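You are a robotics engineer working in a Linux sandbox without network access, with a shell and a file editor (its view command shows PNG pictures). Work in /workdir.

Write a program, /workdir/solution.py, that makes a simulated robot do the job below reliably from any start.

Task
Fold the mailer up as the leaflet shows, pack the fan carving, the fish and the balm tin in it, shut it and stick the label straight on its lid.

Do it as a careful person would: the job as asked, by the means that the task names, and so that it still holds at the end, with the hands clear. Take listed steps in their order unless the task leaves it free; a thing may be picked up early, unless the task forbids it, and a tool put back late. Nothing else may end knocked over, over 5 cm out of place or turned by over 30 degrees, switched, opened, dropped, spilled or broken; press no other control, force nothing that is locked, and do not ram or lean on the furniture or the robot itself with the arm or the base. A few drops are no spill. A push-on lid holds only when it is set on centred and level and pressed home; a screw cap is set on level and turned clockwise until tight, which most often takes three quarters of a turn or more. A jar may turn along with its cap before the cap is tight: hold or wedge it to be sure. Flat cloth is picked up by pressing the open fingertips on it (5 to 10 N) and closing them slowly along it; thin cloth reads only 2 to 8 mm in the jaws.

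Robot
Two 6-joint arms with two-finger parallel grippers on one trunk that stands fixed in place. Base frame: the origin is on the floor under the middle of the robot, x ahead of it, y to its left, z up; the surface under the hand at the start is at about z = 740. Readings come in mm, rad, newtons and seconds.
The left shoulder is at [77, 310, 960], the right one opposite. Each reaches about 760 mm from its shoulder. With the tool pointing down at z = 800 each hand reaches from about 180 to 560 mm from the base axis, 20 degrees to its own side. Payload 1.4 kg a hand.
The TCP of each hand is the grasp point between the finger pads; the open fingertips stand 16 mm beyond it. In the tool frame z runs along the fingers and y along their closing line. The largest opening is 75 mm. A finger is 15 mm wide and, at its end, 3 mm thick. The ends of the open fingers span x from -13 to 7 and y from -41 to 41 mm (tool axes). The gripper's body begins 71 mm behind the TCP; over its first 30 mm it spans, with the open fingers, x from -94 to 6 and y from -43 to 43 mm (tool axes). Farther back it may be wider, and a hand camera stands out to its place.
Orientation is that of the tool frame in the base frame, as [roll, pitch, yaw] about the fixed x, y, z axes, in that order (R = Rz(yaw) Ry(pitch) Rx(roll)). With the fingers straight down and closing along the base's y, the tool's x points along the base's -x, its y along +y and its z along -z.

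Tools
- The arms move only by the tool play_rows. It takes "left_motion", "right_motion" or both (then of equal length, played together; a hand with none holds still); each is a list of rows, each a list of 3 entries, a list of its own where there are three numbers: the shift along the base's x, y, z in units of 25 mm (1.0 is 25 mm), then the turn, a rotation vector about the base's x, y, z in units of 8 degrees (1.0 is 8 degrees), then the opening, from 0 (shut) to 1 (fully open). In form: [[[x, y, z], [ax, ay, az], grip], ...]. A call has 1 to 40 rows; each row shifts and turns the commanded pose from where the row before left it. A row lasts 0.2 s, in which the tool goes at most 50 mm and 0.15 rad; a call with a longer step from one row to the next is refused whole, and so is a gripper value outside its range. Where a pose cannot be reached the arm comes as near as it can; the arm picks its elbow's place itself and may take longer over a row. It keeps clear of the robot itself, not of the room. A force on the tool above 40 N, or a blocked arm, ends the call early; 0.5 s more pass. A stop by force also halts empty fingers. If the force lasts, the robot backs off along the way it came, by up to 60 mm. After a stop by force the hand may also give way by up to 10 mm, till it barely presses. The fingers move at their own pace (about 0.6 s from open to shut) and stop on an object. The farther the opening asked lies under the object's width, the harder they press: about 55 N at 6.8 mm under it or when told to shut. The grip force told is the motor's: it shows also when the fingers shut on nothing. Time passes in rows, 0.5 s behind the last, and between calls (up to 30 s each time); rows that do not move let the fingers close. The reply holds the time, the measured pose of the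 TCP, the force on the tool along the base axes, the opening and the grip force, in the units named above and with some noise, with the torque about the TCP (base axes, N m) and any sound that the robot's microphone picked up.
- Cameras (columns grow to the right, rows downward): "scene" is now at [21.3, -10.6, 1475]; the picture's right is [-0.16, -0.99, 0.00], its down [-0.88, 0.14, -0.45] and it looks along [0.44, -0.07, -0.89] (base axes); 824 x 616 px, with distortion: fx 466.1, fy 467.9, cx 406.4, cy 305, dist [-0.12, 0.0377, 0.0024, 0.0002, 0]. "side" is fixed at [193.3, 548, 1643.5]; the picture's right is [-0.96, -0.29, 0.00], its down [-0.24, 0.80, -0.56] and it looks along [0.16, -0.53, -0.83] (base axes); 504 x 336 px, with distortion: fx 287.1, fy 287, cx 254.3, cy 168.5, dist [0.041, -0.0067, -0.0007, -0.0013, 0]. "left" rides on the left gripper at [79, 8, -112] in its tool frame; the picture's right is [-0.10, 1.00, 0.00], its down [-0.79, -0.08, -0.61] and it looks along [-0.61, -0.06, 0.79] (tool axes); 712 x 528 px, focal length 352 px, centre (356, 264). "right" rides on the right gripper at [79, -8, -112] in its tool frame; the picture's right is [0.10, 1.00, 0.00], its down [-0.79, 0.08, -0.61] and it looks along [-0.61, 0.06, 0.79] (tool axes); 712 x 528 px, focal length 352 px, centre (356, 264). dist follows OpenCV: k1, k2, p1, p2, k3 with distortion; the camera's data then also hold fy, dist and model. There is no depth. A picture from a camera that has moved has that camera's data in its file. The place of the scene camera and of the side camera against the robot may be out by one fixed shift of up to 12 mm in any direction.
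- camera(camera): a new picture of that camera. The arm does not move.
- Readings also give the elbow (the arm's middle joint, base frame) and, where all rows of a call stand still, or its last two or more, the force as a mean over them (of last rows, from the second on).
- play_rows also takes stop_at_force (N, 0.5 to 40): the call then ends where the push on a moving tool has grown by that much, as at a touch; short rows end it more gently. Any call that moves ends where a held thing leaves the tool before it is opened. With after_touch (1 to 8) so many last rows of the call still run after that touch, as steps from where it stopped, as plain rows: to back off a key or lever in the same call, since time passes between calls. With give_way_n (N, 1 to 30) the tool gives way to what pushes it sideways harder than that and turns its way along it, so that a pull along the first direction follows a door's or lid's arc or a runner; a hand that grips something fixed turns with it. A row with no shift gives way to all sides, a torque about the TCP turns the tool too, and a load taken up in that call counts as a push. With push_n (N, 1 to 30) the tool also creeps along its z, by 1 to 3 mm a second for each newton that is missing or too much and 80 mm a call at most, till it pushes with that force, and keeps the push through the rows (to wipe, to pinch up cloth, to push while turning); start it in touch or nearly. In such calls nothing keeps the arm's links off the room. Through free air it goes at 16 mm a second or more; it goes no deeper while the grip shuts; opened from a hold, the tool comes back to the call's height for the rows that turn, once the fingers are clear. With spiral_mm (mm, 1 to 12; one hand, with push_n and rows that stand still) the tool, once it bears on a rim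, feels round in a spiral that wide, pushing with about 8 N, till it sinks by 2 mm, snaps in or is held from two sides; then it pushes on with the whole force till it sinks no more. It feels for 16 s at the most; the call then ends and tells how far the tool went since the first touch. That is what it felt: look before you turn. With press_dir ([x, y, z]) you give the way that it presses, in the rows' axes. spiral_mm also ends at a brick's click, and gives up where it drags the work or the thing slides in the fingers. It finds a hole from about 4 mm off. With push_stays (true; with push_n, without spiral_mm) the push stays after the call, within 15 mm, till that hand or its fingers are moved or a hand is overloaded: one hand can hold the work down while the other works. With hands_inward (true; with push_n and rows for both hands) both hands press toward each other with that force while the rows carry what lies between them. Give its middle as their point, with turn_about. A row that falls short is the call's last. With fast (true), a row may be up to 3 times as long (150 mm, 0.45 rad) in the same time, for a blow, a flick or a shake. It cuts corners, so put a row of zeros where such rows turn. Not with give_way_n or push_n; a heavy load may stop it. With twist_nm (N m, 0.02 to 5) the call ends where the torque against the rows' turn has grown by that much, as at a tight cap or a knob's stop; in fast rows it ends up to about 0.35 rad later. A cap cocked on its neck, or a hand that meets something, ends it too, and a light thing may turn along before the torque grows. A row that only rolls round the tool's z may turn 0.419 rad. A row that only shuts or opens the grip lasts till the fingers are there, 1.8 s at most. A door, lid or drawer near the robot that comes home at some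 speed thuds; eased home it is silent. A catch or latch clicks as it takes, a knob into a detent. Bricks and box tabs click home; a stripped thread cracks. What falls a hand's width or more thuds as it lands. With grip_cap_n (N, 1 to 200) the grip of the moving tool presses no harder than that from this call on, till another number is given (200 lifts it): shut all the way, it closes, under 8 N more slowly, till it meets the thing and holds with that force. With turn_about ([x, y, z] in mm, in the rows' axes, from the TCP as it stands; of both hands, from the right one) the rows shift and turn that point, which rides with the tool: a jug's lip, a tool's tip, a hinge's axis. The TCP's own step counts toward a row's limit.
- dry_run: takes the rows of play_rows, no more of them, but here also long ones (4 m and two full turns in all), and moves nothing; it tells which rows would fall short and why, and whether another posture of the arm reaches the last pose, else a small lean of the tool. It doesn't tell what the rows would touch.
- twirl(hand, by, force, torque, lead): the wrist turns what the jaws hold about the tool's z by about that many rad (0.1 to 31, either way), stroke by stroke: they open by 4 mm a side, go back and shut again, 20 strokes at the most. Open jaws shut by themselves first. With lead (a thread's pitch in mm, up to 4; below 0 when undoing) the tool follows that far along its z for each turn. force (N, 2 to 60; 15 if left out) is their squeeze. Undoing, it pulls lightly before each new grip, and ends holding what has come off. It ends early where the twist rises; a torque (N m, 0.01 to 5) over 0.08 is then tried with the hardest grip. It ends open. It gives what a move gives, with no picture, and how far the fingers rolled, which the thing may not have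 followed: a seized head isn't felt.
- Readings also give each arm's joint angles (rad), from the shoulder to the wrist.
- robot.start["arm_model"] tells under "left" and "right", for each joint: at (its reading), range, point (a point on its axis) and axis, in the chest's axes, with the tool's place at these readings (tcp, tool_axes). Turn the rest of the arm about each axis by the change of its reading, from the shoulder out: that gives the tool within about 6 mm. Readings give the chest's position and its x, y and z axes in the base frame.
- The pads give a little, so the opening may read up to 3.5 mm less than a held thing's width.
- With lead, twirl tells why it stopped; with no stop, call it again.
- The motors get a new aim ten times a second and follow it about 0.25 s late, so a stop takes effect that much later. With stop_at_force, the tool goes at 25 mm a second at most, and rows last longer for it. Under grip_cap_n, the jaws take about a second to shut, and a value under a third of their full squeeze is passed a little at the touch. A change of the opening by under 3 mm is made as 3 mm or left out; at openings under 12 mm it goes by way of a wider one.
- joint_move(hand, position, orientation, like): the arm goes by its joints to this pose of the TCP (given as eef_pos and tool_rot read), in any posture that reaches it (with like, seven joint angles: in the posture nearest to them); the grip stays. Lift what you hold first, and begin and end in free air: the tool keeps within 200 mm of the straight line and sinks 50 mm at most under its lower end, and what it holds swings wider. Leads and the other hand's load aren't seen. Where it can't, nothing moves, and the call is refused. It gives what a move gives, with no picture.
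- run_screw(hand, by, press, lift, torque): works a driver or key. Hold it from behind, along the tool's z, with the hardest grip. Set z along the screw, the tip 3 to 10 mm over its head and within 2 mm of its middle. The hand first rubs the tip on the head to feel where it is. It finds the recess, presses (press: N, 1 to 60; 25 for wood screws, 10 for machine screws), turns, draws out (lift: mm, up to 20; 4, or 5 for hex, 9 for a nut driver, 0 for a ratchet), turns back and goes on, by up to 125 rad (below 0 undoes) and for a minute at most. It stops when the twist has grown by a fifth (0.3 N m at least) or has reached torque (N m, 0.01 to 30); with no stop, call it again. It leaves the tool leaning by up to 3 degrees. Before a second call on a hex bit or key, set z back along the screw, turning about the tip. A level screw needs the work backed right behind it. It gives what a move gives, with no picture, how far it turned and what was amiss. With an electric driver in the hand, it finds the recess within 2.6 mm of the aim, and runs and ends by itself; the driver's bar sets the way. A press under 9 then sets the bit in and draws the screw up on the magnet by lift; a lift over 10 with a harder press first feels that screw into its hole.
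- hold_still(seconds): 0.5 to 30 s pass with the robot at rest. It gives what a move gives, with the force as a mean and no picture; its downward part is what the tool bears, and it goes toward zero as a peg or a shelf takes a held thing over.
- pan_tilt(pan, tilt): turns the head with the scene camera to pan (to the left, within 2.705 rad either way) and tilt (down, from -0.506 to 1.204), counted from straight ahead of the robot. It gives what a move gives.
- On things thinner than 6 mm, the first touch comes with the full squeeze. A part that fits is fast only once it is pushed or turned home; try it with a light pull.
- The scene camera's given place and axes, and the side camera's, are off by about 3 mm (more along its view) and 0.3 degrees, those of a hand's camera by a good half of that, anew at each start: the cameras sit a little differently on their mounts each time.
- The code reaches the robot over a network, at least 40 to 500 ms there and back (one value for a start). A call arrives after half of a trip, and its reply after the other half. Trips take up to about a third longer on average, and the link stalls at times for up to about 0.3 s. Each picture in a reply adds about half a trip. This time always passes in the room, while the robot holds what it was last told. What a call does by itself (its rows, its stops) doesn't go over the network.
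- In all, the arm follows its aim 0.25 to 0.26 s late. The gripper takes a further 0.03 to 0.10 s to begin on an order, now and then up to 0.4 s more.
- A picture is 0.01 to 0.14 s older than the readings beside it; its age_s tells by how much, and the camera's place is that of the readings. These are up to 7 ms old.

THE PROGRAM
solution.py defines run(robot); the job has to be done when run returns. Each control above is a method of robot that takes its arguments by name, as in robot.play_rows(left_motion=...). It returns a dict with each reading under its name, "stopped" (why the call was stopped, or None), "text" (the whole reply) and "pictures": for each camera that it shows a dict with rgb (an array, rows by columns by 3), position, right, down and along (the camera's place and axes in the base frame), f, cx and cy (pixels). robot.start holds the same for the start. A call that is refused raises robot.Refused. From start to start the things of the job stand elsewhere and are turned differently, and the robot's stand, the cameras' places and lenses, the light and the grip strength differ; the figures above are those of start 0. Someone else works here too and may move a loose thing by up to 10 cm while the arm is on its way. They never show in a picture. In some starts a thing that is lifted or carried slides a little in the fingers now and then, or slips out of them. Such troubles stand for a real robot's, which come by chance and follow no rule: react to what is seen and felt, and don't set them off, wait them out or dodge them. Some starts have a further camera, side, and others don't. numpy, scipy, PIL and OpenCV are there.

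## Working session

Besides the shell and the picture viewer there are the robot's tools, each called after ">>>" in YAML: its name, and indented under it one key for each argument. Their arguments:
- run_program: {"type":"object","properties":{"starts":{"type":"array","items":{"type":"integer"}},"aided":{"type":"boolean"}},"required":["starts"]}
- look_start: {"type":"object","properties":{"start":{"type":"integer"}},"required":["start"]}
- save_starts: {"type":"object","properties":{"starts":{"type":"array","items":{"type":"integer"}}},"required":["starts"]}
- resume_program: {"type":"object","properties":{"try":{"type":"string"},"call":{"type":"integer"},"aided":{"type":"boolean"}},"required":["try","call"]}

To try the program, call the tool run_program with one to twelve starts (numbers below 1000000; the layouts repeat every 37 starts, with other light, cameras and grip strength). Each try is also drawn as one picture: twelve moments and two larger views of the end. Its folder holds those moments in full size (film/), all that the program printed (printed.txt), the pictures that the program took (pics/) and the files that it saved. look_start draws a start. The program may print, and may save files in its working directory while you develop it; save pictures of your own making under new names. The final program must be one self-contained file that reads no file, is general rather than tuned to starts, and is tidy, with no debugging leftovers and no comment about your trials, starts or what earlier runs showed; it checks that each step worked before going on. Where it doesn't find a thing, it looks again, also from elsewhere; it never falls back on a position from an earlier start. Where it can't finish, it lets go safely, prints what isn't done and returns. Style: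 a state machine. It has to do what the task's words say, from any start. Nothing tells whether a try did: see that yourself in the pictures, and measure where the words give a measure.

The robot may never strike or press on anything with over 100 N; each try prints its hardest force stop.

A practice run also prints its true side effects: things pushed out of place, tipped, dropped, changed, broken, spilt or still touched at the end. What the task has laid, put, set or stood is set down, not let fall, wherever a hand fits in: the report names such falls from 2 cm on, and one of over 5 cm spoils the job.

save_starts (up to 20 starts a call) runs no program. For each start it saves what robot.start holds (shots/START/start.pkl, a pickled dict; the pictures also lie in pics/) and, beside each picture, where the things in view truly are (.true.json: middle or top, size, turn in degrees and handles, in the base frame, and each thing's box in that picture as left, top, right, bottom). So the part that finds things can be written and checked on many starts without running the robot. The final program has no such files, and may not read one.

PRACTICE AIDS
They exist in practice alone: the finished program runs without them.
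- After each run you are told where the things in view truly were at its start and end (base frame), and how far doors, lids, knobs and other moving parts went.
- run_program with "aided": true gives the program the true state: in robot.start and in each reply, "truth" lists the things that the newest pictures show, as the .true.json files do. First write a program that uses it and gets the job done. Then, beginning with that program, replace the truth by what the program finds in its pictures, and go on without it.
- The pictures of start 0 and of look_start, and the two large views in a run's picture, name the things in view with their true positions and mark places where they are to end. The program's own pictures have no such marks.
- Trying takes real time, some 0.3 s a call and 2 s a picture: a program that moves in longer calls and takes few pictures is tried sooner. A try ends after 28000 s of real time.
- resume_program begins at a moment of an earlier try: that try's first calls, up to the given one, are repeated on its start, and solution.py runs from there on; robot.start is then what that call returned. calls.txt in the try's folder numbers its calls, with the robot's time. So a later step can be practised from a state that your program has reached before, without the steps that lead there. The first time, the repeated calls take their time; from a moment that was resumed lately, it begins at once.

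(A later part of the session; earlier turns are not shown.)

>>> run_program:
  starts: [22,5,0,2,4,6,7,9,10,11,13,14]
  aided: true

```text
start 22: the program ran to its end; ended at 901 s after 897 calls; force stops 0; side effects: none; picture: runs/085_start22/film.png
truly, at the start (base frame, mm): mailer middle [362.0, 27.0, 741.0], turned -96.0 degrees; fan carving middle [614.0, 365.0, 757.0], turned -91.0 degrees; mailer inside top [366.0, 27.0, 743.0], turned -96.0 degrees; fish middle [534.0, 368.0, 757.0], turned -91.0 degrees; balm tin middle [454.0, 369.0, 757.0], turned -91.0 degrees; label middle [513.0, -291.0, 815.0], turned -97.0 degrees; mailer right front ear middle [254.0, -85.0, 741.0], turned to -0.0 degrees (shut 90.0, open 0.0); mailer front wall middle [265.0, 37.0, 741.0], turned to 0.0 degrees (shut 90.0, open 0.0); mailer right outer wall middle [349.0, -107.0, 741.0], turned to 0.0 degrees (shut 90.0, open 0.0); mailer right wall top middle [345.0, -147.0, 741.0], turned to 0.0 degrees (shut 90.0, open 0.0); mailer right inner wall middle [341.0, -186.0, 741.0], turned to 0.0 degrees (shut 90.0, open 0.0); mailer right back ear middle [446.0, -104.0, 741.0], turned to 0.0 degrees (shut 90.0, open 0.0); mailer back wall middle [460.0, 17.0, 741.0], turned to -0.0 degrees (shut 90.0, open 0.0); yellow duster middle [358.0, 516.0, 758.0], its own corners [[267.0, 554.0, 741.0], [249.0, 509.0, 741.0], [448.0, 515.0, 741.0], [398.0, 585.0, 743.0]], 31% lying open; mailer left front ear middle [278.0, 159.0, 741.0], turned to -0.0 degrees (shut 90.0, open 0.0); mailer left outer wall middle [376.0, 162.0, 741.0], turned to 0.0 degrees (shut 90.0, open 0.0)
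truly, at the end (base frame, mm): mailer middle [354.0, 31.0, 741.0], turned -92.0 degrees; fan carving middle [362.0, -10.0, 751.0], turned -21.0 degrees; mailer inside top [358.0, 31.0, 743.0], turned -92.0 degrees; fish middle [362.0, 39.0, 751.0], turned 0.0 degrees; balm tin middle [356.0, 78.0, 751.0], turned -94.0 degrees; label middle [343.0, 13.0, 814.0], turned -92.0 degrees; yellow duster middle [358.0, 516.0, 758.0], its own corners [[267.0, 554.0, 741.0], [249.0, 509.0, 741.0], [448.0, 515.0, 741.0], [398.0, 585.0, 743.0]], 31% lying open; order board middle [534.0, 367.0, 744.0], turned -91.0 degrees; label feeder middle [551.0, -296.0, 777.0], turned -97.0 degrees; blue duster middle [583.0, 524.0, 755.0], its own corners [[560.0, 517.0, 746.0], [515.0, 492.0, 741.0], [694.0, 496.0, 741.0], [690.0, 620.0, 741.0]], 35% lying open; mailer left wall top middle [358.0, 126.0, 815.0], turned to 74.9 degrees (shut 90.0, open 0.0); mailer left front ear middle [324.0, 127.0, 777.0], turned to 89.6 degrees (shut 90.0, open 0.0); mailer left outer wall middle [358.0, 129.0, 778.0], turned to 89.8 degrees (shut 90.0, open 0.0); mailer left inner wall middle [358.0, 122.0, 780.0], turned to 104.4 degrees (shut 90.0, open 0.0); mailer left lid wing middle [359.0, 115.0, 785.0], turned to 96.5 degrees (shut 90.0, open 0.0); mailer left back ear middle [391.0, 125.0, 776.0], turned to 89.6 degrees (shut 90.0, open 0.0)
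truly, parts that move: mailer right front ear turns from 90 (shut) to 0 (open) degrees: -0 at the start, -0 to 172 on the way, 89.6 at the end; mailer front wall turns from 90 (shut) to 0 (open) degrees: 0 at the start, 0 to 90.9 on the way, 89.4 at the end; mailer right outer wall turns from 90 (shut) to 0 (open) degrees: 0 at the start, 0 to 90.4 on the way, 89.7 at the end; mailer right wall top turns from 90 (shut) to 0 (open) degrees: 0 at the start, -1.7 to 80.5 on the way, 79 at the end; mailer right inner wall turns from 90 (shut) to 0 (open) degrees: 0 at the start, 0 to 139.9 on the way, 100.3 at the end; mailer right back ear turns from 90 (shut) to 0 (open) degrees: 0 at the start, 0 to 172 on the way, 89.6 at the end; mailer back wall turns from 90 (shut) to 0 (open) degrees: -0 at the start, -0 to 92.2 on the way, 90.7 at the end; mailer left front ear turns from 90 (shut) to 0 (open) degrees: -0 at the start, -0 to 172 on the way, 89.6 at the end
The mailer is packed, shut and labelled.

start 5: the program ran to its end; ended at 1082 s after 799 calls; force stops 1, the hardest at 40 N; side effects: none; picture: runs/085_start5/film.png
truly, at the start (base frame, mm): mailer middle [320.0, -18.0, 741.0], turned -88.0 degrees; fan carving middle [500.0, 315.0, 757.0], turned -90.0 degrees; mailer inside top [324.0, -18.0, 743.0], turned -88.0 degrees; fish middle [420.0, 316.0, 757.0], turned -90.0 degrees; balm tin middle [340.0, 315.0, 757.0], turned -90.0 degrees; label middle [413.0, -333.0, 815.0], turned -88.0 degrees; mailer left inner wall middle [312.0, 196.0, 741.0], turned to 0.0 degrees (shut 90.0, open 0.0); mailer front wall middle [222.0, -21.0, 741.0], turned to 0.0 degrees (shut 90.0, open 0.0); mailer left wall top middle [314.0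, 157.0, 741.0], turned to 0.0 degrees (shut 90.0, open 0.0); mailer left outer wall middle [315.0, 117.0, 741.0], turned to 0.0 degrees (shut 90.0, open 0.0); mailer right front ear middle [227.0, -144.0, 741.0], turned to -0.0 degrees (shut 90.0, open 0.0); order board middle [420.0, 315.0, 744.0], turned -90.0 degrees; mailer right outer wall middle [324.0, -153.0, 741.0], turned to 0.0 degrees (shut 90.0, open 0.0); mailer left back ear middle [412.0, 108.0, 741.0], turned to 0.0 degrees (shut 90.0, open 0.0); mailer back wall middle [418.0, -15.0, 741.0], turned to -0.0 degrees (shut 90.0, open 0.0); mailer left front ear middle [219.0, 101.0, 741.0], turned to -0.0 degrees (shut 90.0, open 0.0)
truly, at the end (base frame, mm): mailer middle [348.0, 7.0, 741.0], turned -92.0 degrees; fan carving middle [357.0, -36.0, 751.0], turned -19.0 degrees; mailer inside top [352.0, 6.0, 743.0], turned -92.0 degrees; fish middle [352.0, 17.0, 751.0], turned -1.0 degrees; balm tin middle [351.0, 57.0, 751.0], turned -92.0 degrees; label middle [347.0, -12.0, 814.0], turned -92.0 degrees; yellow duster middle [258.0, 466.0, 758.0], its own corners [[168.0, 504.0, 741.0], [149.0, 459.0, 741.0], [348.0, 465.0, 741.0], [298.0, 535.0, 743.0]], 31% lying open; label feeder middle [451.0, -332.0, 777.0], turned -88.0 degrees; blue duster middle [483.0, 474.0, 755.0], its own corners [[460.0, 467.0, 746.0], [415.0, 442.0, 741.0], [594.0, 446.0, 741.0], [590.0, 570.0, 741.0]], 35% lying open; order board middle [420.0, 315.0, 744.0], turned -90.0 degrees; green t-shirt middle [608.0, -509.0, 784.0], its own corners (two of the hem, then the upper outer ends) [[600.0, -416.0, 743.0], [627.0, -520.0, 742.0], [479.0, -429.0, 752.0], [667.0, -441.0, 741.0]], the middle of its top edge [576.0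, -620.0, 744.0], 12% lying open; mailer left wall top middle [351.0, 102.0, 815.0], turned to 77.7 degrees (shut 90.0, open 0.0); mailer left front ear middle [317.0, 103.0, 777.0], turned to 89.6 degrees (shut 90.0, open 0.0); mailer left outer wall middle [351.0, 105.0, 778.0], turned to 89.7 degrees (shut 90.0, open 0.0); mailer right wall top middle [345.0, -89.0, 815.0], turned to 80.1 degrees (shut 90.0, open 0.0); mailer left inner wall middle [351.0, 98.0, 780.0], turned to 101.6 degrees (shut 90.0, open 0.0)
truly, parts that move: mailer left inner wall turns from 90 (shut) to 0 (open) degrees: 0 at the start, 0 to 136 on the way, 101.6 at the end; mailer front wall turns from 90 (shut) to 0 (open) degrees: 0 at the start, 0 to 90 on the way, 89.4 at the end; mailer left wall top turns from 90 (shut) to 0 (open) degrees: 0 at the start, 0 to 81.8 on the way, 77.7 at the end; mailer left outer wall turns from 90 (shut) to 0 (open) degrees: 0 at the start, 0 to 90.4 on the way, 89.7 at the end; mailer right front ear turns from 90 (shut) to 0 (open) degrees: -0 at the start, -0 to 172 on the way, 89.6 at the end; mailer right outer wall turns from 90 (shut) to 0 (open) degrees: 0 at the start, 0 to 90.4 on the way, 89.7 at the end; mailer left back ear turns from 90 (shut) to 0 (open) degrees: 0 at the start, 0 to 172 on the way, 89.6 at the end; mailer back wall turns from 90 (shut) to 0 (open) degrees: -0 at the start, -0 to 92.2 on the way, 90.8 at the end
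Setback in fetch_label: stopped in row 5 (right hand): the force on the tool passed its limit at 40 N (the readings are from after the stop); the commanded pose is now the measured one
The mailer is packed, shut and labelled.

start 0: the program ran to its end; ended at 1097 s after 854 calls; force stops 0; side effects: none; picture: runs/085_start0/film.png
truly, at the start (base frame, mm): mailer middle [294.0, -123.0, 741.0], turned -89.0 degrees; fan carving middle [550.0, 215.0, 757.0], turned -90.0 degrees; mailer inside top [298.0, -123.0, 743.0], turned -89.0 degrees; fish middle [470.0, 216.0, 757.0], turned -90.0 degrees; balm tin middle [390.0, 215.0, 757.0], turned -90.0 degrees; label middle [463.0, -449.0, 815.0], turned -93.0 degrees; yellow duster middle [308.0, 366.0, 758.0], its own corners [[218.0, 404.0, 741.0], [199.0, 359.0, 741.0], [398.0, 365.0, 741.0], [348.0, 435.0, 743.0]], 31% lying open; mailer right back ear middle [392.0, -245.0, 741.0], turned to 0.0 degrees (shut 90.0, open 0.0); mailer right outer wall middle [295.0, -258.0, 741.0], turned to 0.0 degrees (shut 90.0, open 0.0); mailer back wall middle [392.0, -122.0, 741.0], turned to -0.0 degrees (shut 90.0, open 0.0); mailer right wall top middle [296.0, -298.0, 741.0], turned to 0.0 degrees (shut 90.0, open 0.0); mailer right inner wall middle [296.0, -337.0, 741.0], turned to 0.0 degrees (shut 90.0, open 0.0); mailer right front ear middle [198.0, -246.0, 741.0], turned to -0.0 degrees (shut 90.0, open 0.0); mailer right lid wing middle [490.0, -236.0, 741.0], turned to 0.0 degrees (shut 90.0, open 0.0); mailer front wall middle [196.0, -124.0, 741.0], turned to 0.0 degrees (shut 90.0, open 0.0); mailer lid middle [488.0, -121.0, 741.0], turned to -0.0 degrees (shut 90.0, open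 0.0)
truly, at the end (base frame, mm): mailer middle [343.0, -40.0, 741.0], turned -92.0 degrees; fan carving middle [356.0, -82.0, 751.0], turned -16.0 degrees; mailer inside top [347.0, -40.0, 743.0], turned -92.0 degrees; fish middle [352.0, -29.0, 751.0], turned -2.0 degrees; balm tin middle [346.0, 11.0, 751.0], turned -92.0 degrees; label middle [330.0, -61.0, 813.0], turned -92.0 degrees; yellow duster middle [308.0, 366.0, 758.0], its own corners [[218.0, 404.0, 741.0], [199.0, 359.0, 741.0], [398.0, 365.0, 741.0], [348.0, 435.0, 743.0]], 31% lying open; label feeder middle [501.0, -451.0, 777.0], turned -93.0 degrees; blue duster middle [534.0, 374.0, 755.0], its own corners [[510.0, 367.0, 746.0], [465.0, 342.0, 741.0], [644.0, 345.0, 741.0], [640.0, 470.0, 741.0]], 35% lying open; mailer right wall top middle [340.0, -135.0, 815.0], turned to 81.5 degrees (shut 90.0, open 0.0); mailer right outer wall middle [339.0, -138.0, 778.0], turned to 89.7 degrees (shut 90.0, open 0.0); mailer right front ear middle [305.0, -134.0, 777.0], turned to 89.6 degrees (shut 90.0, open 0.0); order board middle [470.0, 215.0, 744.0], turned -90.0 degrees; mailer right inner wall middle [340.0, -131.0, 780.0], turned to 97.9 degrees (shut 90.0, open 0.0); mailer right back ear middle [373.0, -136.0, 776.0], turned to 89.6 degrees (shut 90.0, open 0.0); mailer right lid wing middle [341.0, -121.0, 786.0], turned to 103.1 degrees (shut 90.0, open 0.0)
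truly, parts that move: mailer right back ear turns from 90 (shut) to 0 (open) degrees: 0 at the start, 0 to 172 on the way, 89.6 at the end; mailer right outer wall turns from 90 (shut) to 0 (open) degrees: 0 at the start, 0 to 90.4 on the way, 89.7 at the end; mailer back wall turns from 90 (shut) to 0 (open) degrees: -0 at the start, -0 to 92.2 on the way, 90.8 at the end; mailer right wall top turns from 90 (shut) to 0 (open) degrees: 0 at the start, -1.7 to 83 on the way, 81.5 at the end; mailer right inner wall turns from 90 (shut) to 0 (open) degrees: 0 at the start, 0 to 139.9 on the way, 97.9 at the end; mailer right front ear turns from 90 (shut) to 0 (open) degrees: -0 at the start, -0 to 172 on the way, 89.6 at the end; mailer right lid wing turns from 90 (shut) to 0 (open) degrees: 0 at the start, 0 to 172 on the way, 103.1 at the end; mailer front wall turns from 90 (shut) to 0 (open) degrees: 0 at the start, 0 to 91.1 on the way, 89.4 at the end
The mailer is packed, shut and labelled.

start 2: the program ran to its end; ended at 862 s after 863 calls; force stops 0; side effects: none; picture: runs/085_start2/film.png
truly, at the start (base frame, mm): mailer middle [390.0, -20.0, 741.0], turned -90.0 degrees; fan carving middle [597.0, 307.0, 757.0], turned -94.0 degrees; mailer inside top [394.0, -20.0, 743.0], turned -90.0 degrees; fish middle [517.0, 313.0, 757.0], turned -94.0 degrees; balm tin middle [437.0, 318.0, 757.0], turned -94.0 degrees; label middle [508.0, -334.0, 815.0], turned -96.0 degrees; mailer right front ear middle [293.0, -143.0, 741.0], turned to -0.0 degrees (shut 90.0, open 0.0); mailer right outer wall middle [390.0, -155.0, 741.0], turned to 0.0 degrees (shut 90.0, open 0.0); mailer front wall middle [292.0, -20.0, 741.0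], turned to 0.0 degrees (shut 90.0, open 0.0); mailer right wall top middle [390.0, -195.0, 741.0], turned to 0.0 degrees (shut 90.0, open 0.0); mailer right inner wall middle [390.0, -234.0, 741.0], turned to 0.0 degrees (shut 90.0, open 0.0); mailer right back ear middle [487.0, -143.0, 741.0], turned to 0.0 degrees (shut 90.0, open 0.0); yellow duster middle [358.0, 466.0, 758.0], its own corners [[268.0, 504.0, 741.0], [249.0, 459.0, 741.0], [448.0, 465.0, 741.0], [398.0, 535.0, 743.0]], 31% lying open; mailer back wall middle [488.0, -20.0, 741.0], turned to -0.0 degrees (shut 90.0, open 0.0); mailer left front ear middle [293.0, 103.0, 741.0], turned to -0.0 degrees (shut 90.0, open 0.0); mailer left outer wall middle [390.0, 115.0, 741.0], turned to 0.0 degrees (shut 90.0, open 0.0)
truly, at the end (base frame, mm): mailer middle [350.0, 25.0, 741.0], turned -91.0 degrees; fan carving middle [352.0, -18.0, 751.0], turned -20.0 degrees; mailer inside top [354.0, 25.0, 743.0], turned -91.0 degrees; fish middle [351.0, 34.0, 751.0], turned -6.0 degrees; balm tin middle [353.0, 75.0, 751.0], turned -96.0 degrees; label middle [351.0, 3.0, 814.0], turned -91.0 degrees; yellow duster middle [358.0, 466.0, 758.0], its own corners [[268.0, 504.0, 741.0], [249.0, 459.0, 741.0], [448.0, 465.0, 741.0], [398.0, 535.0, 743.0]], 31% lying open; label feeder middle [546.0, -338.0, 777.0], turned -96.0 degrees; order board middle [517.0, 312.0, 744.0], turned -94.0 degrees; blue duster middle [584.0, 474.0, 755.0], its own corners [[560.0, 467.0, 746.0], [515.0, 442.0, 741.0], [694.0, 445.0, 741.0], [690.0, 570.0, 741.0]], 35% lying open; mailer left wall top middle [351.0, 121.0, 815.0], turned to 78.5 degrees (shut 90.0, open 0.0); mailer left front ear middle [317.0, 121.0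, 777.0], turned to 89.6 degrees (shut 90.0, open 0.0); mailer left outer wall middle [351.0, 124.0, 778.0], turned to 89.7 degrees (shut 90.0, open 0.0); mailer left inner wall middle [351.0, 117.0, 780.0], turned to 100.9 degrees (shut 90.0, open 0.0); mailer left lid wing middle [353.0, 109.0, 785.0], turned to 96.9 degrees (shut 90.0, open 0.0); mailer left back ear middle [385.0, 120.0, 776.0], turned to 89.6 degrees (shut 90.0, open 0.0)
truly, parts that move: mailer right front ear turns from 90 (shut) to 0 (open) degrees: -0 at the start, -0 to 172 on the way, 89.6 at the end; mailer right outer wall turns from 90 (shut) to 0 (open) degrees: 0 at the start, -0.1 to 90.4 on the way, 89.7 at the end; mailer front wall turns from 90 (shut) to 0 (open) degrees: 0 at the start, 0 to 90.8 on the way, 89.4 at the end; mailer right wall top turns from 90 (shut) to 0 (open) degrees: 0 at the start, 0 to 80.4 on the way, 79.4 at the end; mailer right inner wall turns from 90 (shut) to 0 (open) degrees: 0 at the start, 0 to 137.8 on the way, 100 at the end; mailer right back ear turns from 90 (shut) to 0 (open) degrees: 0 at the start, 0 to 172 on the way, 89.6 at the end; mailer back wall turns from 90 (shut) to 0 (open) degrees: -0 at the start, -0 to 91.1 on the way, 90.7 at the end; mailer left front ear turns from 90 (shut) to 0 (open) degrees: -0 at the start, -0 to 172 on the way, 89.6 at the end
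The mailer is packed, shut and labelled.

start 4: the program ran to its end; ended at 1183 s after 893 calls; force stops 0; side effects: none; picture: runs/085_start4/film.png
truly, at the start (base frame, mm): mailer middle [306.0, -20.0, 741.0], turned -93.0 degrees; fan carving middle [553.0, 314.0, 757.0], turned -91.0 degrees; mailer inside top [310.0, -21.0, 743.0], turned -93.0 degrees; fish middle [473.0, 316.0, 757.0], turned -91.0 degrees; balm tin middle [393.0, 316.0, 757.0], turned -91.0 degrees; label middle [463.0, -332.0, 815.0], turned -88.0 degrees; yellow duster middle [308.0, 466.0, 758.0], its own corners [[218.0, 504.0, 741.0], [199.0, 459.0, 741.0], [398.0, 465.0, 741.0], [348.0, 535.0, 743.0]], 31% lying open; mailer front wall middle [208.0, -15.0, 741.0], turned to 0.0 degrees (shut 90.0, open 0.0); mailer right outer wall middle [299.0, -155.0, 741.0], turned to 0.0 degrees (shut 90.0, open 0.0); mailer right front ear middle [203.0, -138.0, 741.0], turned to -0.0 degrees (shut 90.0, open 0.0); mailer back wall middle [404.0, -26.0, 741.0], turned to -0.0 degrees (shut 90.0, open 0.0); mailer right wall top middle [297.0, -195.0, 741.0], turned to 0.0 degrees (shut 90.0, open 0.0); mailer right back ear middle [396.0, -148.0, 741.0], turned to 0.0 degrees (shut 90.0, open 0.0); mailer left front ear middle [216.0, 107.0, 741.0], turned to -0.0 degrees (shut 90.0, open 0.0); mailer left outer wall middle [313.0, 114.0, 741.0], turned to 0.0 degrees (shut 90.0, open 0.0); mailer right inner wall middle [295.0, -234.0, 741.0], turned to 0.0 degrees (shut 90.0, open 0.0)
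truly, at the end (base frame, mm): mailer middle [346.0, 6.0, 741.0], turned -90.0 degrees; fan carving middle [355.0, -35.0, 751.0], turned -16.0 degrees; mailer inside top [350.0, 7.0, 743.0], turned -90.0 degrees; fish middle [351.0, 14.0, 751.0], turned -2.0 degrees; balm tin middle [347.0, 56.0, 751.0], turned -88.0 degrees; label middle [343.0, -12.0, 814.0], turned -89.0 degrees; yellow duster middle [308.0, 466.0, 758.0], its own corners [[218.0, 504.0, 741.0], [199.0, 459.0, 741.0], [398.0, 465.0, 741.0], [348.0, 535.0, 743.0]], 31% lying open; order board middle [473.0, 315.0, 744.0], turned -91.0 degrees; label feeder middle [501.0, -331.0, 777.0], turned -88.0 degrees; blue duster middle [534.0, 474.0, 755.0], its own corners [[510.0, 467.0, 746.0], [465.0, 442.0, 741.0], [644.0, 445.0, 741.0], [640.0, 570.0, 741.0]], 35% lying open; mailer left wall top middle [346.0, 102.0, 815.0], turned to 81.7 degrees (shut 90.0, open 0.0); mailer left outer wall middle [346.0, 105.0, 778.0], turned to 89.7 degrees (shut 90.0, open 0.0); mailer left front ear middle [312.0, 101.0, 777.0], turned to 89.6 degrees (shut 90.0, open 0.0); mailer left inner wall middle [346.0, 98.0, 780.0], turned to 97.7 degrees (shut 90.0, open 0.0); mailer left back ear middle [379.0, 102.0, 776.0], turned to 89.6 degrees (shut 90.0, open 0.0); mailer left lid wing middle [347.0, 89.0, 785.0], turned to 99.8 degrees (shut 90.0, open 0.0)
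truly, parts that move: mailer front wall turns from 90 (shut) to 0 (open) degrees: 0 at the start, 0 to 90.2 on the way, 89.4 at the end; mailer right outer wall turns from 90 (shut) to 0 (open) degrees: 0 at the start, 0 to 90.4 on the way, 89.7 at the end; mailer right front ear turns from 90 (shut) to 0 (open) degrees: -0 at the start, -0 to 172 on the way, 89.6 at the end; mailer back wall turns from 90 (shut) to 0 (open) degrees: -0 at the start, -0 to 92.2 on the way, 90.7 at the end; mailer right wall top turns from 90 (shut) to 0 (open) degrees: 0 at the start, -1.7 to 84.8 on the way, 83.2 at the end; mailer right back ear turns from 90 (shut) to 0 (open) degrees: 0 at the start, 0 to 172 on the way, 89.6 at the end; mailer left front ear turns from 90 (shut) to 0 (open) degrees: -0 at the start, -0 to 172 on the way, 89.6 at the end; mailer left outer wall turns from 90 (shut) to 0 (open) degrees: 0 at the start, 0 to 90.4 on the way, 89.7 at the end
The mailer is packed, shut and labelled.

start 6: the program ran to its end; ended at 995 s after 938 calls; force stops 0; side effects: none; picture: runs/085_start6/film.png
truly, at the start (base frame, mm): mailer middle [355.0, -20.0, 741.0], turned -101.0 degrees; fan carving middle [554.0, 316.0, 757.0], turned -89.0 degrees; mailer inside top [359.0, -21.0, 743.0], turned -101.0 degrees; fish middle [474.0, 316.0, 757.0], turned -89.0 degrees; balm tin middle [394.0, 314.0, 757.0], turned -89.0 degrees; label middle [463.0, -350.0, 815.0], turned -87.0 degrees; yellow duster middle [308.0, 466.0, 758.0], its own corners [[218.0, 504.0, 741.0], [199.0, 459.0, 741.0], [398.0, 465.0, 741.0], [348.0, 535.0, 743.0]], 31% lying open; mailer front wall middle [259.0, -1.0, 741.0], turned to 0.0 degrees (shut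 90.0, open 0.0); mailer right front ear middle [236.0, -121.0, 741.0], turned to -0.0 degrees (shut 90.0, open 0.0); mailer right outer wall middle [328.0, -152.0, 741.0], turned to 0.0 degrees (shut 90.0, open 0.0); mailer right wall top middle [321.0, -192.0, 741.0], turned to 0.0 degrees (shut 90.0, open 0.0); mailer right inner wall middle [313.0, -230.0, 741.0], turned to 0.0 degrees (shut 90.0, open 0.0); mailer left front ear middle [285.0, 119.0, 741.0], turned to -0.0 degrees (shut 90.0, open 0.0); mailer back wall middle [451.0, -40.0, 741.0], turned to -0.0 degrees (shut 90.0, open 0.0); mailer right back ear middle [426.0, -160.0, 741.0], turned to 0.0 degrees (shut 90.0, open 0.0); blue duster middle [533.0, 474.0, 755.0], its own corners [[510.0, 467.0, 746.0], [465.0, 442.0, 741.0], [644.0, 446.0, 741.0], [640.0, 570.0, 741.0]], 35% lying open
truly, at the end (base frame, mm): mailer middle [355.0, 31.0, 741.0], turned -90.0 degrees; fan carving middle [364.0, -12.0, 751.0], turned -18.0 degrees; mailer inside top [359.0, 31.0, 743.0], turned -90.0 degrees; fish middle [361.0, 34.0, 751.0], turned 0.0 degrees; balm tin middle [358.0, 76.0, 751.0], turned -152.0 degrees; label middle [356.0, 10.0, 815.0], turned -89.0 degrees; yellow duster middle [308.0, 466.0, 758.0], its own corners [[218.0, 504.0, 741.0], [199.0, 459.0, 741.0], [398.0, 465.0, 741.0], [348.0, 535.0, 743.0]], 31% lying open; label feeder middle [500.0, -348.0, 777.0], turned -87.0 degrees; order board middle [474.0, 315.0, 744.0], turned -89.0 degrees; blue duster middle [533.0, 474.0, 755.0], its own corners [[510.0, 467.0, 746.0], [465.0, 442.0, 741.0], [644.0, 446.0, 741.0], [640.0, 570.0, 741.0]], 35% lying open; mailer left wall top middle [354.0, 126.0, 815.0], turned to 78.4 degrees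 (shut 90.0, open 0.0); mailer left front ear middle [320.0, 126.0, 777.0], turned to 89.6 degrees (shut 90.0, open 0.0); mailer left outer wall middle [354.0, 130.0, 778.0], turned to 89.7 degrees (shut 90.0, open 0.0); mailer left inner wall middle [354.0, 122.0, 780.0], turned to 100.9 degrees (shut 90.0, open 0.0); mailer left back ear middle [388.0, 126.0, 776.0], turned to 89.6 degrees (shut 90.0, open 0.0); mailer left lid wing middle [356.0, 114.0, 785.0], turned to 98.1 degrees (shut 90.0, open 0.0)
truly, parts that move: mailer front wall turns from 90 (shut) to 0 (open) degrees: 0 at the start, 0 to 90.6 on the way, 89.4 at the end; mailer right front ear turns from 90 (shut) to 0 (open) degrees: -0 at the start, -0 to 171.4 on the way, 89.6 at the end; mailer right outer wall turns from 90 (shut) to 0 (open) degrees: 0 at the start, 0 to 90.4 on the way, 89.7 at the end; mailer right wall top turns from 90 (shut) to 0 (open) degrees: 0 at the start, -0.6 to 85.2 on the way, 83.4 at the end; mailer right inner wall turns from 90 (shut) to 0 (open) degrees: 0 at the start, 0 to 139.7 on the way, 96 at the end; mailer left front ear turns from 90 (shut) to 0 (open) degrees: -0 at the start, -0 to 172 on the way, 89.6 at the end; mailer back wall turns from 90 (shut) to 0 (open) degrees: -0 at the start, -0 to 92.2 on the way, 90.7 at the end; mailer right back ear turns from 90 (shut) to 0 (open) degrees: 0 at the start, 0 to 170.3 on the way, 89.6 at the end
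Setback in pack: stopped in row 10 (left hand): the held thing left the tool; the commanded pose is now the measured one
Setback in stick_label: the label is not in the fingers
The mailer is packed, shut and labelled.

start 7: the program ran to its end; ended at 844 s after 830 calls; force stops 0; side effects: none; picture: runs/085_start7/film.png
truly, at the start (base frame, mm): mailer middle [359.0, -23.0, 741.0], turned -100.0 degrees; fan carving middle [543.0, 319.0, 757.0], turned -90.0 degrees; mailer inside top [363.0, -23.0, 743.0], turned -100.0 degrees; fish middle [463.0, 321.0, 757.0], turned -90.0 degrees; balm tin middle [383.0, 320.0, 757.0], turned -90.0 degrees; label middle [458.0, -317.0, 815.0], turned -86.0 degrees; mailer left inner wall middle [397.0, 188.0, 741.0], turned to 0.0 degrees (shut 90.0, open 0.0); mailer left wall top middle [390.0, 149.0, 741.0], turned to 0.0 degrees (shut 90.0, open 0.0); order board middle [463.0, 320.0, 744.0], turned -90.0 degrees; mailer left outer wall middle [383.0, 110.0, 741.0], turned to 0.0 degrees (shut 90.0, open 0.0); mailer left front ear middle [285.0, 115.0, 741.0], turned to -0.0 degrees (shut 90.0, open 0.0); mailer right front ear middle [242.0, -126.0, 741.0], turned to -0.0 degrees (shut 90.0, open 0.0); mailer front wall middle [263.0, -5.0, 741.0], turned to 0.0 degrees (shut 90.0, open 0.0); mailer right outer wall middle [335.0, -156.0, 741.0], turned to 0.0 degrees (shut 90.0, open 0.0); mailer right wall top middle [328.0, -195.0, 741.0], turned to 0.0 degrees (shut 90.0, open 0.0); yellow duster middle [308.0, 466.0, 758.0], its own corners [[218.0, 504.0, 741.0], [199.0, 459.0, 741.0], [398.0, 465.0, 741.0], [348.0, 535.0, 743.0]], 31% lying open
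truly, at the end (base frame, mm): mailer middle [363.0, 21.0, 741.0], turned -88.0 degrees; fan carving middle [370.0, -18.0, 751.0], turned -15.0 degrees; mailer inside top [367.0, 21.0, 743.0], turned -88.0 degrees; fish middle [353.0, 54.0, 751.0], turned -7.0 degrees; balm tin middle [363.0, 82.0, 759.0], turned -104.0 degrees; label middle [367.0, -1.0, 815.0], turned -89.0 degrees; yellow duster middle [308.0, 466.0, 758.0], its own corners [[218.0, 504.0, 741.0], [199.0, 459.0, 741.0], [398.0, 465.0, 741.0], [348.0, 535.0, 743.0]], 31% lying open; label feeder middle [496.0, -315.0, 777.0], turned -86.0 degrees; order board middle [463.0, 320.0, 744.0], turned -90.0 degrees; blue duster middle [533.0, 474.0, 755.0], its own corners [[510.0, 467.0, 746.0], [465.0, 442.0, 741.0], [644.0, 446.0, 741.0], [640.0, 570.0, 741.0]], 35% lying open; mailer left wall top middle [361.0, 116.0, 815.0], turned to 75.5 degrees (shut 90.0, open 0.0); mailer left front ear middle [327.0, 115.0, 777.0], turned to 89.6 degrees (shut 90.0, open 0.0); mailer left outer wall middle [361.0, 119.0, 778.0], turned to 89.8 degrees (shut 90.0, open 0.0); mailer left inner wall middle [361.0, 112.0, 780.0], turned to 103.8 degrees (shut 90.0, open 0.0); mailer left lid wing middle [362.0, 108.0, 785.0], turned to 89.2 degrees (shut 90.0, open 0.0); mailer left back ear middle [394.0, 117.0, 776.0], turned to 89.6 degrees (shut 90.0, open 0.0)
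truly, parts that move: mailer left inner wall turns from 90 (shut) to 0 (open) degrees: 0 at the start, -0.1 to 138.7 on the way, 103.8 at the end; mailer left wall top turns from 90 (shut) to 0 (open) degrees: 0 at the start, 0 to 81.6 on the way, 75.5 at the end; mailer left outer wall turns from 90 (shut) to 0 (open) degrees: 0 at the start, -0.1 to 90.4 on the way, 89.8 at the end; mailer left front ear turns from 90 (shut) to 0 (open) degrees: -0 at the start, -0 to 172 on the way, 89.6 at the end; mailer right front ear turns from 90 (shut) to 0 (open) degrees: -0 at the start, -0 to 172 on the way, 89.6 at the end; mailer front wall turns from 90 (shut) to 0 (open) degrees: 0 at the start, 0 to 90.5 on the way, 89.4 at the end; mailer right outer wall turns from 90 (shut) to 0 (open) degrees: 0 at the start, 0 to 90.4 on the way, 89.6 at the end; mailer right wall top turns from 90 (shut) to 0 (open) degrees: 0 at the start, 0 to 87.1 on the way, 85.4 at the end
Setback in pack: stopped in row 27 (left hand): the held thing left the tool; the commanded pose is now the measured one
The mailer is packed, shut and labelled.

start 9: the program ran to its end; ended at 1014 s after 883 calls; force stops 0; side effects: none; picture: runs/085_start9/film.png
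truly, at the start (base frame, mm): mailer middle [360.0, -19.0, 741.0], turned -109.0 degrees; fan carving middle [546.0, 307.0, 757.0], turned -94.0 degrees; mailer inside top [364.0, -21.0, 743.0], turned -109.0 degrees; fish middle [466.0, 313.0, 757.0], turned -94.0 degrees; balm tin middle [387.0, 318.0, 757.0], turned -94.0 degrees; label middle [458.0, -336.0, 815.0], turned -91.0 degrees; mailer right front ear middle [229.0, -104.0, 741.0], turned to -0.0 degrees (shut 90.0, open 0.0); mailer left front ear middle [309.0, 128.0, 741.0], turned to -0.0 degrees (shut 90.0, open 0.0); mailer right outer wall middle [316.0, -147.0, 741.0], turned to 0.0 degrees (shut 90.0, open 0.0); mailer front wall middle [268.0, 13.0, 741.0], turned to 0.0 degrees (shut 90.0, open 0.0); mailer left inner wall middle [431.0, 183.0, 741.0], turned to 0.0 degrees (shut 90.0, open 0.0); mailer left wall top middle [418.0, 146.0, 741.0], turned to 0.0 degrees (shut 90.0, open 0.0); mailer right wall top middle [303.0, -185.0, 741.0], turned to 0.0 degrees (shut 90.0, open 0.0); mailer left outer wall middle [405.0, 108.0, 741.0], turned to 0.0 degrees (shut 90.0, open 0.0); order board middle [466.0, 312.0, 744.0], turned -94.0 degrees; mailer right inner wall middle [290.0, -222.0, 741.0], turned to 0.0 degrees (shut 90.0, open 0.0)
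truly, at the end (base frame, mm): mailer middle [365.0, 32.0, 741.0], turned -92.0 degrees; fan carving middle [377.0, -10.0, 751.0], turned -19.0 degrees; mailer inside top [369.0, 32.0, 743.0], turned -92.0 degrees; fish middle [372.0, 40.0, 751.0], turned 0.0 degrees; balm tin middle [368.0, 81.0, 751.0], turned -96.0 degrees; label middle [363.0, 13.0, 814.0], turned -91.0 degrees; yellow duster middle [308.0, 466.0, 758.0], its own corners [[218.0, 504.0, 741.0], [199.0, 459.0, 741.0], [398.0, 465.0, 741.0], [348.0, 535.0, 743.0]], 31% lying open; label feeder middle [496.0, -337.0, 777.0], turned -91.0 degrees; order board middle [466.0, 312.0, 744.0], turned -94.0 degrees; blue duster middle [534.0, 474.0, 755.0], its own corners [[510.0, 467.0, 746.0], [465.0, 442.0, 741.0], [644.0, 445.0, 741.0], [640.0, 570.0, 741.0]], 35% lying open; mailer left wall top middle [368.0, 127.0, 815.0], turned to 79.0 degrees (shut 90.0, open 0.0); mailer left front ear middle [334.0, 128.0, 777.0], turned to 89.6 degrees (shut 90.0, open 0.0); mailer left outer wall middle [368.0, 130.0, 778.0], turned to 89.7 degrees (shut 90.0, open 0.0); mailer left inner wall middle [368.0, 123.0, 780.0], turned to 100.3 degrees (shut 90.0, open 0.0); mailer left lid wing middle [369.0, 115.0, 785.0], turned to 98.0 degrees (shut 90.0, open 0.0); mailer left back ear middle [401.0, 126.0, 776.0], turned to 89.6 degrees (shut 90.0, open 0.0)
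truly, parts that move: mailer right front ear turns from 90 (shut) to 0 (open) degrees: -0 at the start, -0 to 172 on the way, 89.6 at the end; mailer left front ear turns from 90 (shut) to 0 (open) degrees: -0 at the start, -0 to 172 on the way, 89.6 at the end; mailer right outer wall turns from 90 (shut) to 0 (open) degrees: 0 at the start, 0 to 90.4 on the way, 89.7 at the end; mailer front wall turns from 90 (shut) to 0 (open) degrees: 0 at the start, 0 to 89.7 on the way, 89.5 at the end; mailer left inner wall turns from 90 (shut) to 0 (open) degrees: 0 at the start, 0 to 138.5 on the way, 100.3 at the end; mailer left wall top turns from 90 (shut) to 0 (open) degrees: 0 at the start, 0 to 84 on the way, 79 at the end; mailer right wall top turns from 90 (shut) to 0 (open) degrees: 0 at the start, -0.6 to 81.2 on the way, 80.1 at the end; mailer left outer wall turns from 90 (shut) to 0 (open) degrees: 0 at the start, 0 to 90.4 on the way, 89.7 at the end
The mailer is packed, shut and labelled.

start 10: the program ran to its end; ended at 677 s after 576 calls; force stops 2, the hardest at 60 N; side effects: parcel left front ear is still touched; picture: runs/085_start10/film.png
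truly, at the start (base frame, mm): mailer middle [351.0, -17.0, 741.0], turned -112.0 degrees; fan carving middle [574.0, 319.0, 757.0], turned -90.0 degrees; mailer inside top [355.0, -18.0, 743.0], turned -112.0 degrees; fish middle [494.0, 320.0, 757.0], turned -90.0 degrees; balm tin middle [414.0, 319.0, 757.0], turned -90.0 degrees; label middle [460.0, -306.0, 815.0], turned -95.0 degrees; mailer right front ear middle [216.0, -94.0, 741.0], turned to -0.0 degrees (shut 90.0, open 0.0); mailer right outer wall middle [301.0, -142.0, 741.0], turned to 0.0 degrees (shut 90.0, open 0.0); mailer front wall middle [261.0, 20.0, 741.0], turned to 0.0 degrees (shut 90.0, open 0.0); yellow duster middle [308.0, 466.0, 758.0], its own corners [[218.0, 504.0, 741.0], [199.0, 459.0, 741.0], [398.0, 465.0, 741.0], [348.0, 535.0, 743.0]], 31% lying open; mailer right wall top middle [286.0, -179.0, 741.0], turned to 0.0 degrees (shut 90.0, open 0.0); mailer right inner wall middle [271.0, -215.0, 741.0], turned to 0.0 degrees (shut 90.0, open 0.0); mailer right back ear middle [395.0, -167.0, 741.0], turned to 0.0 degrees (shut 90.0, open 0.0); mailer back wall middle [442.0, -54.0, 741.0], turned to -0.0 degrees (shut 90.0, open 0.0); mailer left front ear middle [308.0, 133.0, 741.0], turned to -0.0 degrees (shut 90.0, open 0.0); mailer left outer wall middle [402.0, 108.0, 741.0], turned to 0.0 degrees (shut 90.0, open 0.0)
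truly, at the end (base frame, mm): mailer middle [378.0, -25.0, 741.0], turned -86.0 degrees; fan carving middle [574.0, 319.0, 757.0], turned -90.0 degrees; mailer inside top [382.0, -24.0, 743.0], turned -86.0 degrees; fish middle [494.0, 320.0, 757.0], turned -90.0 degrees; balm tin middle [414.0, 319.0, 757.0], turned -90.0 degrees; label middle [460.0, -306.0, 815.0], turned -95.0 degrees; mailer left front ear middle [311.0, 66.0, 786.0], turned to 89.7 degrees (shut 90.0, open 0.0); mailer left outer wall middle [369.0, 109.0, 750.0], turned to 14.2 degrees (shut 90.0, open 0.0); mailer left inner wall middle [368.0, 131.0, 797.0], turned to 55.5 degrees (shut 90.0, open 0.0); mailer front wall middle [295.0, -30.0, 770.0], turned to 52.7 degrees (shut 90.0, open 0.0); mailer left wall top middle [367.0, 146.0, 762.0], turned to 47.2 degrees (shut 90.0, open 0.0); mailer left back ear middle [447.0, 76.0, 784.0], turned to 88.7 degrees (shut 90.0, open 0.0); mailer right front ear middle [324.0, -121.0, 786.0], turned to 94.8 degrees (shut 90.0, open 0.0); mailer back wall middle [470.0, -18.0, 762.0], turned to 34.5 degrees (shut 90.0, open 0.0); mailer right back ear middle [459.0, -114.0, 784.0], turned to 90.1 degrees (shut 90.0, open 0.0); mailer right outer wall middle [387.0, -159.0, 742.0], turned to 0.0 degrees (shut 90.0, open 0.0)
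truly, parts that move: mailer right front ear turns from 90 (shut) to 0 (open) degrees: -0 at the start, -0 to 172 on the way, 94.8 at the end; mailer right outer wall turns from 90 (shut) to 0 (open) degrees: 0 at the start, 0 to 13.5 on the way, 0 at the end; mailer front wall turns from 90 (shut) to 0 (open) degrees: 0 at the start, 0 to 92 on the way, 52.7 at the end; mailer right wall top turns from 90 (shut) to 0 (open) degrees: 0 at the start, 0 to 14.4 on the way, 1 at the end; mailer right inner wall turns from 90 (shut) to 0 (open) degrees: 0 at the start, 0 to 59.8 on the way, 26.4 at the end; mailer right back ear turns from 90 (shut) to 0 (open) degrees: 0 at the start, 0 to 172 on the way, 90.1 at the end; mailer back wall turns from 90 (shut) to 0 (open) degrees: -0 at the start, -0 to 88.1 on the way, 34.5 at the end; mailer left front ear turns from 90 (shut) to 0 (open) degrees: -0 at the start, -0 to 172 on the way, 89.7 at the end
Setback in lock_right_side: stopped in row 5 (left hand): the force on the tool passed its limit at 60 N (the readings are from after the stop); the commanded pose is now the measured one
Setback in lock_right_side: stopped in row 5 (left hand): the force on the tool passed its limit at 55 N (the readings are from after the stop); the commanded pose is now the measured one
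Setback in lock_right_side: the side of the box is not between the fingers
Setback in lock_right_side: the side of the box is not between the fingers

start 11: the program ran to its end; ended at 1113 s after 945 calls; force stops 2, the hardest at 46 N; side effects: none; picture: runs/085_start11/film.png
truly, at the start (base frame, mm): mailer middle [323.0, -17.0, 741.0], turned -86.0 degrees; fan carving middle [498.0, 306.0, 757.0], turned -95.0 degrees; mailer inside top [327.0, -17.0, 743.0], turned -86.0 degrees; fish middle [419.0, 314.0, 757.0], turned -95.0 degrees; balm tin middle [339.0, 320.0, 757.0], turned -95.0 degrees; label middle [414.0, -325.0, 815.0], turned -92.0 degrees; mailer front wall middle [225.0, -24.0, 741.0], turned to 0.0 degrees (shut 90.0, open 0.0); mailer right front ear middle [235.0, -146.0, 741.0], turned to -0.0 degrees (shut 90.0, open 0.0); mailer right outer wall middle [332.0, -152.0, 741.0], turned to 0.0 degrees (shut 90.0, open 0.0); yellow duster middle [258.0, 466.0, 758.0], its own corners [[168.0, 504.0, 741.0], [149.0, 459.0, 741.0], [348.0, 465.0, 741.0], [298.0, 535.0, 743.0]], 31% lying open; mailer right wall top middle [335.0, -192.0, 741.0], turned to 0.0 degrees (shut 90.0, open 0.0); mailer back wall middle [421.0, -11.0, 741.0], turned to -0.0 degrees (shut 90.0, open 0.0); mailer left front ear middle [218.0, 98.0, 741.0], turned to -0.0 degrees (shut 90.0, open 0.0); mailer right back ear middle [428.0, -133.0, 741.0], turned to 0.0 degrees (shut 90.0, open 0.0); mailer left outer wall middle [314.0, 117.0, 741.0], turned to 0.0 degrees (shut 90.0, open 0.0); mailer right inner wall middle [338.0, -231.0, 741.0], turned to 0.0 degrees (shut 90.0, open 0.0)
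truly, at the end (base frame, mm): mailer middle [347.0, 13.0, 741.0], turned -91.0 degrees; fan carving middle [350.0, -28.0, 751.0], turned -16.0 degrees; mailer inside top [351.0, 13.0, 743.0], turned -91.0 degrees; fish middle [347.0, 23.0, 751.0], turned -4.0 degrees; balm tin middle [349.0, 64.0, 751.0], turned -96.0 degrees; label middle [342.0, -298.0, 740.0], turned -93.0 degrees; yellow duster middle [258.0, 466.0, 758.0], its own corners [[168.0, 504.0, 741.0], [149.0, 459.0, 741.0], [348.0, 465.0, 741.0], [298.0, 535.0, 743.0]], 31% lying open; mailer right wall top middle [344.0, -139.0, 795.0], turned to 33.2 degrees (shut 90.0, open 0.0); mailer right inner wall middle [345.0, -109.0, 816.0], turned to 73.6 degrees (shut 90.0, open 0.0); mailer right outer wall middle [345.0, -112.0, 767.0], turned to 43.3 degrees (shut 90.0, open 0.0); mailer right front ear middle [310.0, -82.0, 778.0], turned to 89.1 degrees (shut 90.0, open 0.0); mailer right lid wing middle [347.0, -68.0, 786.0], turned to 103.2 degrees (shut 90.0, open 0.0); label feeder middle [452.0, -326.0, 777.0], turned -92.0 degrees; mailer right back ear middle [378.0, -83.0, 776.0], turned to 89.4 degrees (shut 90.0, open 0.0); blue duster middle [483.0, 474.0, 755.0], its own corners [[460.0, 467.0, 746.0], [415.0, 442.0, 741.0], [594.0, 446.0, 741.0], [590.0, 570.0, 741.0]], 35% lying open; order board middle [419.0, 313.0, 744.0], turned -95.0 degrees
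truly, parts that move: mailer front wall turns from 90 (shut) to 0 (open) degrees: 0 at the start, 0 to 90.8 on the way, 87.1 at the end; mailer right front ear turns from 90 (shut) to 0 (open) degrees: -0 at the start, -0 to 172 on the way, 89.1 at the end; mailer right outer wall turns from 90 (shut) to 0 (open) degrees: 0 at the start, 0 to 90.4 on the way, 43.3 at the end; mailer right wall top turns from 90 (shut) to 0 (open) degrees: 0 at the start, -1.7 to 60.7 on the way, 33.2 at the end; mailer back wall turns from 90 (shut) to 0 (open) degrees: -0 at the start, -0 to 92.2 on the way, 91 at the end; mailer left front ear turns from 90 (shut) to 0 (open) degrees: -0 at the start, -0 to 172 on the way, 89.6 at the end; mailer right back ear turns from 90 (shut) to 0 (open) degrees: 0 at the start, 0 to 172 on the way, 89.4 at the end; mailer left outer wall turns from 90 (shut) to 0 (open) degrees: 0 at the start, 0 to 90.4 on the way, 89.7 at the end
Setback in crease_flaps: stopped in row 5 (right hand): the force on the tool passed its limit at 42 N (the readings are from after the stop); the commanded pose is now the measured one
Setback in crease_flaps: stopped in row 5 (right hand): the force on the tool passed its limit at 46 N (the readings are from after the stop); the commanded pose is now the measured one
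Setback in fetch_label: the label is not where it was
Setback in fetch_label: the label is not where it was

start 13: the program ran to its end; ended at 903 s after 834 calls; force stops 0; side effects: none; picture: runs/085_start13/film.png
truly, at the start (base frame, mm): mailer middle [376.0, -68.0, 741.0], turned -93.0 degrees; fan carving middle [598.0, 264.0, 757.0], turned -91.0 degrees; mailer inside top [380.0, -68.0, 743.0], turned -93.0 degrees; fish middle [518.0, 266.0, 757.0], turned -91.0 degrees; balm tin middle [438.0, 266.0, 757.0], turned -91.0 degrees; label middle [512.0, -362.0, 815.0], turned -92.0 degrees; yellow duster middle [358.0, 416.0, 758.0], its own corners [[268.0, 454.0, 741.0], [249.0, 409.0, 741.0], [448.0, 415.0, 741.0], [398.0, 485.0, 743.0]], 31% lying open; mailer front wall middle [278.0, -62.0, 741.0], turned to 0.0 degrees (shut 90.0, open 0.0); mailer right front ear middle [272.0, -185.0, 741.0], turned to -0.0 degrees (shut 90.0, open 0.0); mailer left front ear middle [286.0, 60.0, 741.0], turned to -0.0 degrees (shut 90.0, open 0.0); mailer right outer wall middle [368.0, -203.0, 741.0], turned to 0.0 degrees (shut 90.0, open 0.0); mailer left outer wall middle [384.0, 67.0, 741.0], turned to 0.0 degrees (shut 90.0, open 0.0); mailer right wall top middle [365.0, -243.0, 741.0], turned to 0.0 degrees (shut 90.0, open 0.0); mailer left wall top middle [386.0, 106.0, 741.0], turned to 0.0 degrees (shut 90.0, open 0.0); mailer back wall middle [474.0, -74.0, 741.0], turned to -0.0 degrees (shut 90.0, open 0.0); mailer right inner wall middle [363.0, -282.0, 741.0], turned to 0.0 degrees (shut 90.0, open 0.0)
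truly, at the end (base frame, mm): mailer middle [367.0, -6.0, 741.0], turned -93.0 degrees; fan carving middle [362.0, -49.0, 751.0], turned -23.0 degrees; mailer inside top [371.0, -7.0, 743.0], turned -93.0 degrees; fish middle [367.0, 3.0, 751.0], turned -7.0 degrees; balm tin middle [374.0, 45.0, 751.0], turned -93.0 degrees; label middle [360.0, -27.0, 814.0], turned -93.0 degrees; yellow duster middle [358.0, 416.0, 758.0], its own corners [[268.0, 454.0, 741.0], [249.0, 409.0, 741.0], [448.0, 415.0, 741.0], [398.0, 485.0, 743.0]], 31% lying open; label feeder middle [550.0, -363.0, 777.0], turned -92.0 degrees; blue duster middle [583.0, 424.0, 755.0], its own corners [[560.0, 417.0, 746.0], [515.0, 392.0, 741.0], [694.0, 396.0, 741.0], [690.0, 520.0, 741.0]], 35% lying open; order board middle [518.0, 265.0, 744.0], turned -91.0 degrees; mailer right wall top middle [363.0, -101.0, 815.0], turned to 81.4 degrees (shut 90.0, open 0.0); mailer left wall top middle [372.0, 89.0, 815.0], turned to 76.3 degrees (shut 90.0, open 0.0); mailer right outer wall middle [363.0, -105.0, 778.0], turned to 89.7 degrees (shut 90.0, open 0.0); mailer right front ear middle [329.0, -100.0, 777.0], turned to 89.6 degrees (shut 90.0, open 0.0); mailer left front ear middle [338.0, 90.0, 777.0], turned to 89.6 degrees (shut 90.0, open 0.0); mailer left outer wall middle [372.0, 92.0, 778.0], turned to 89.8 degrees (shut 90.0, open 0.0)
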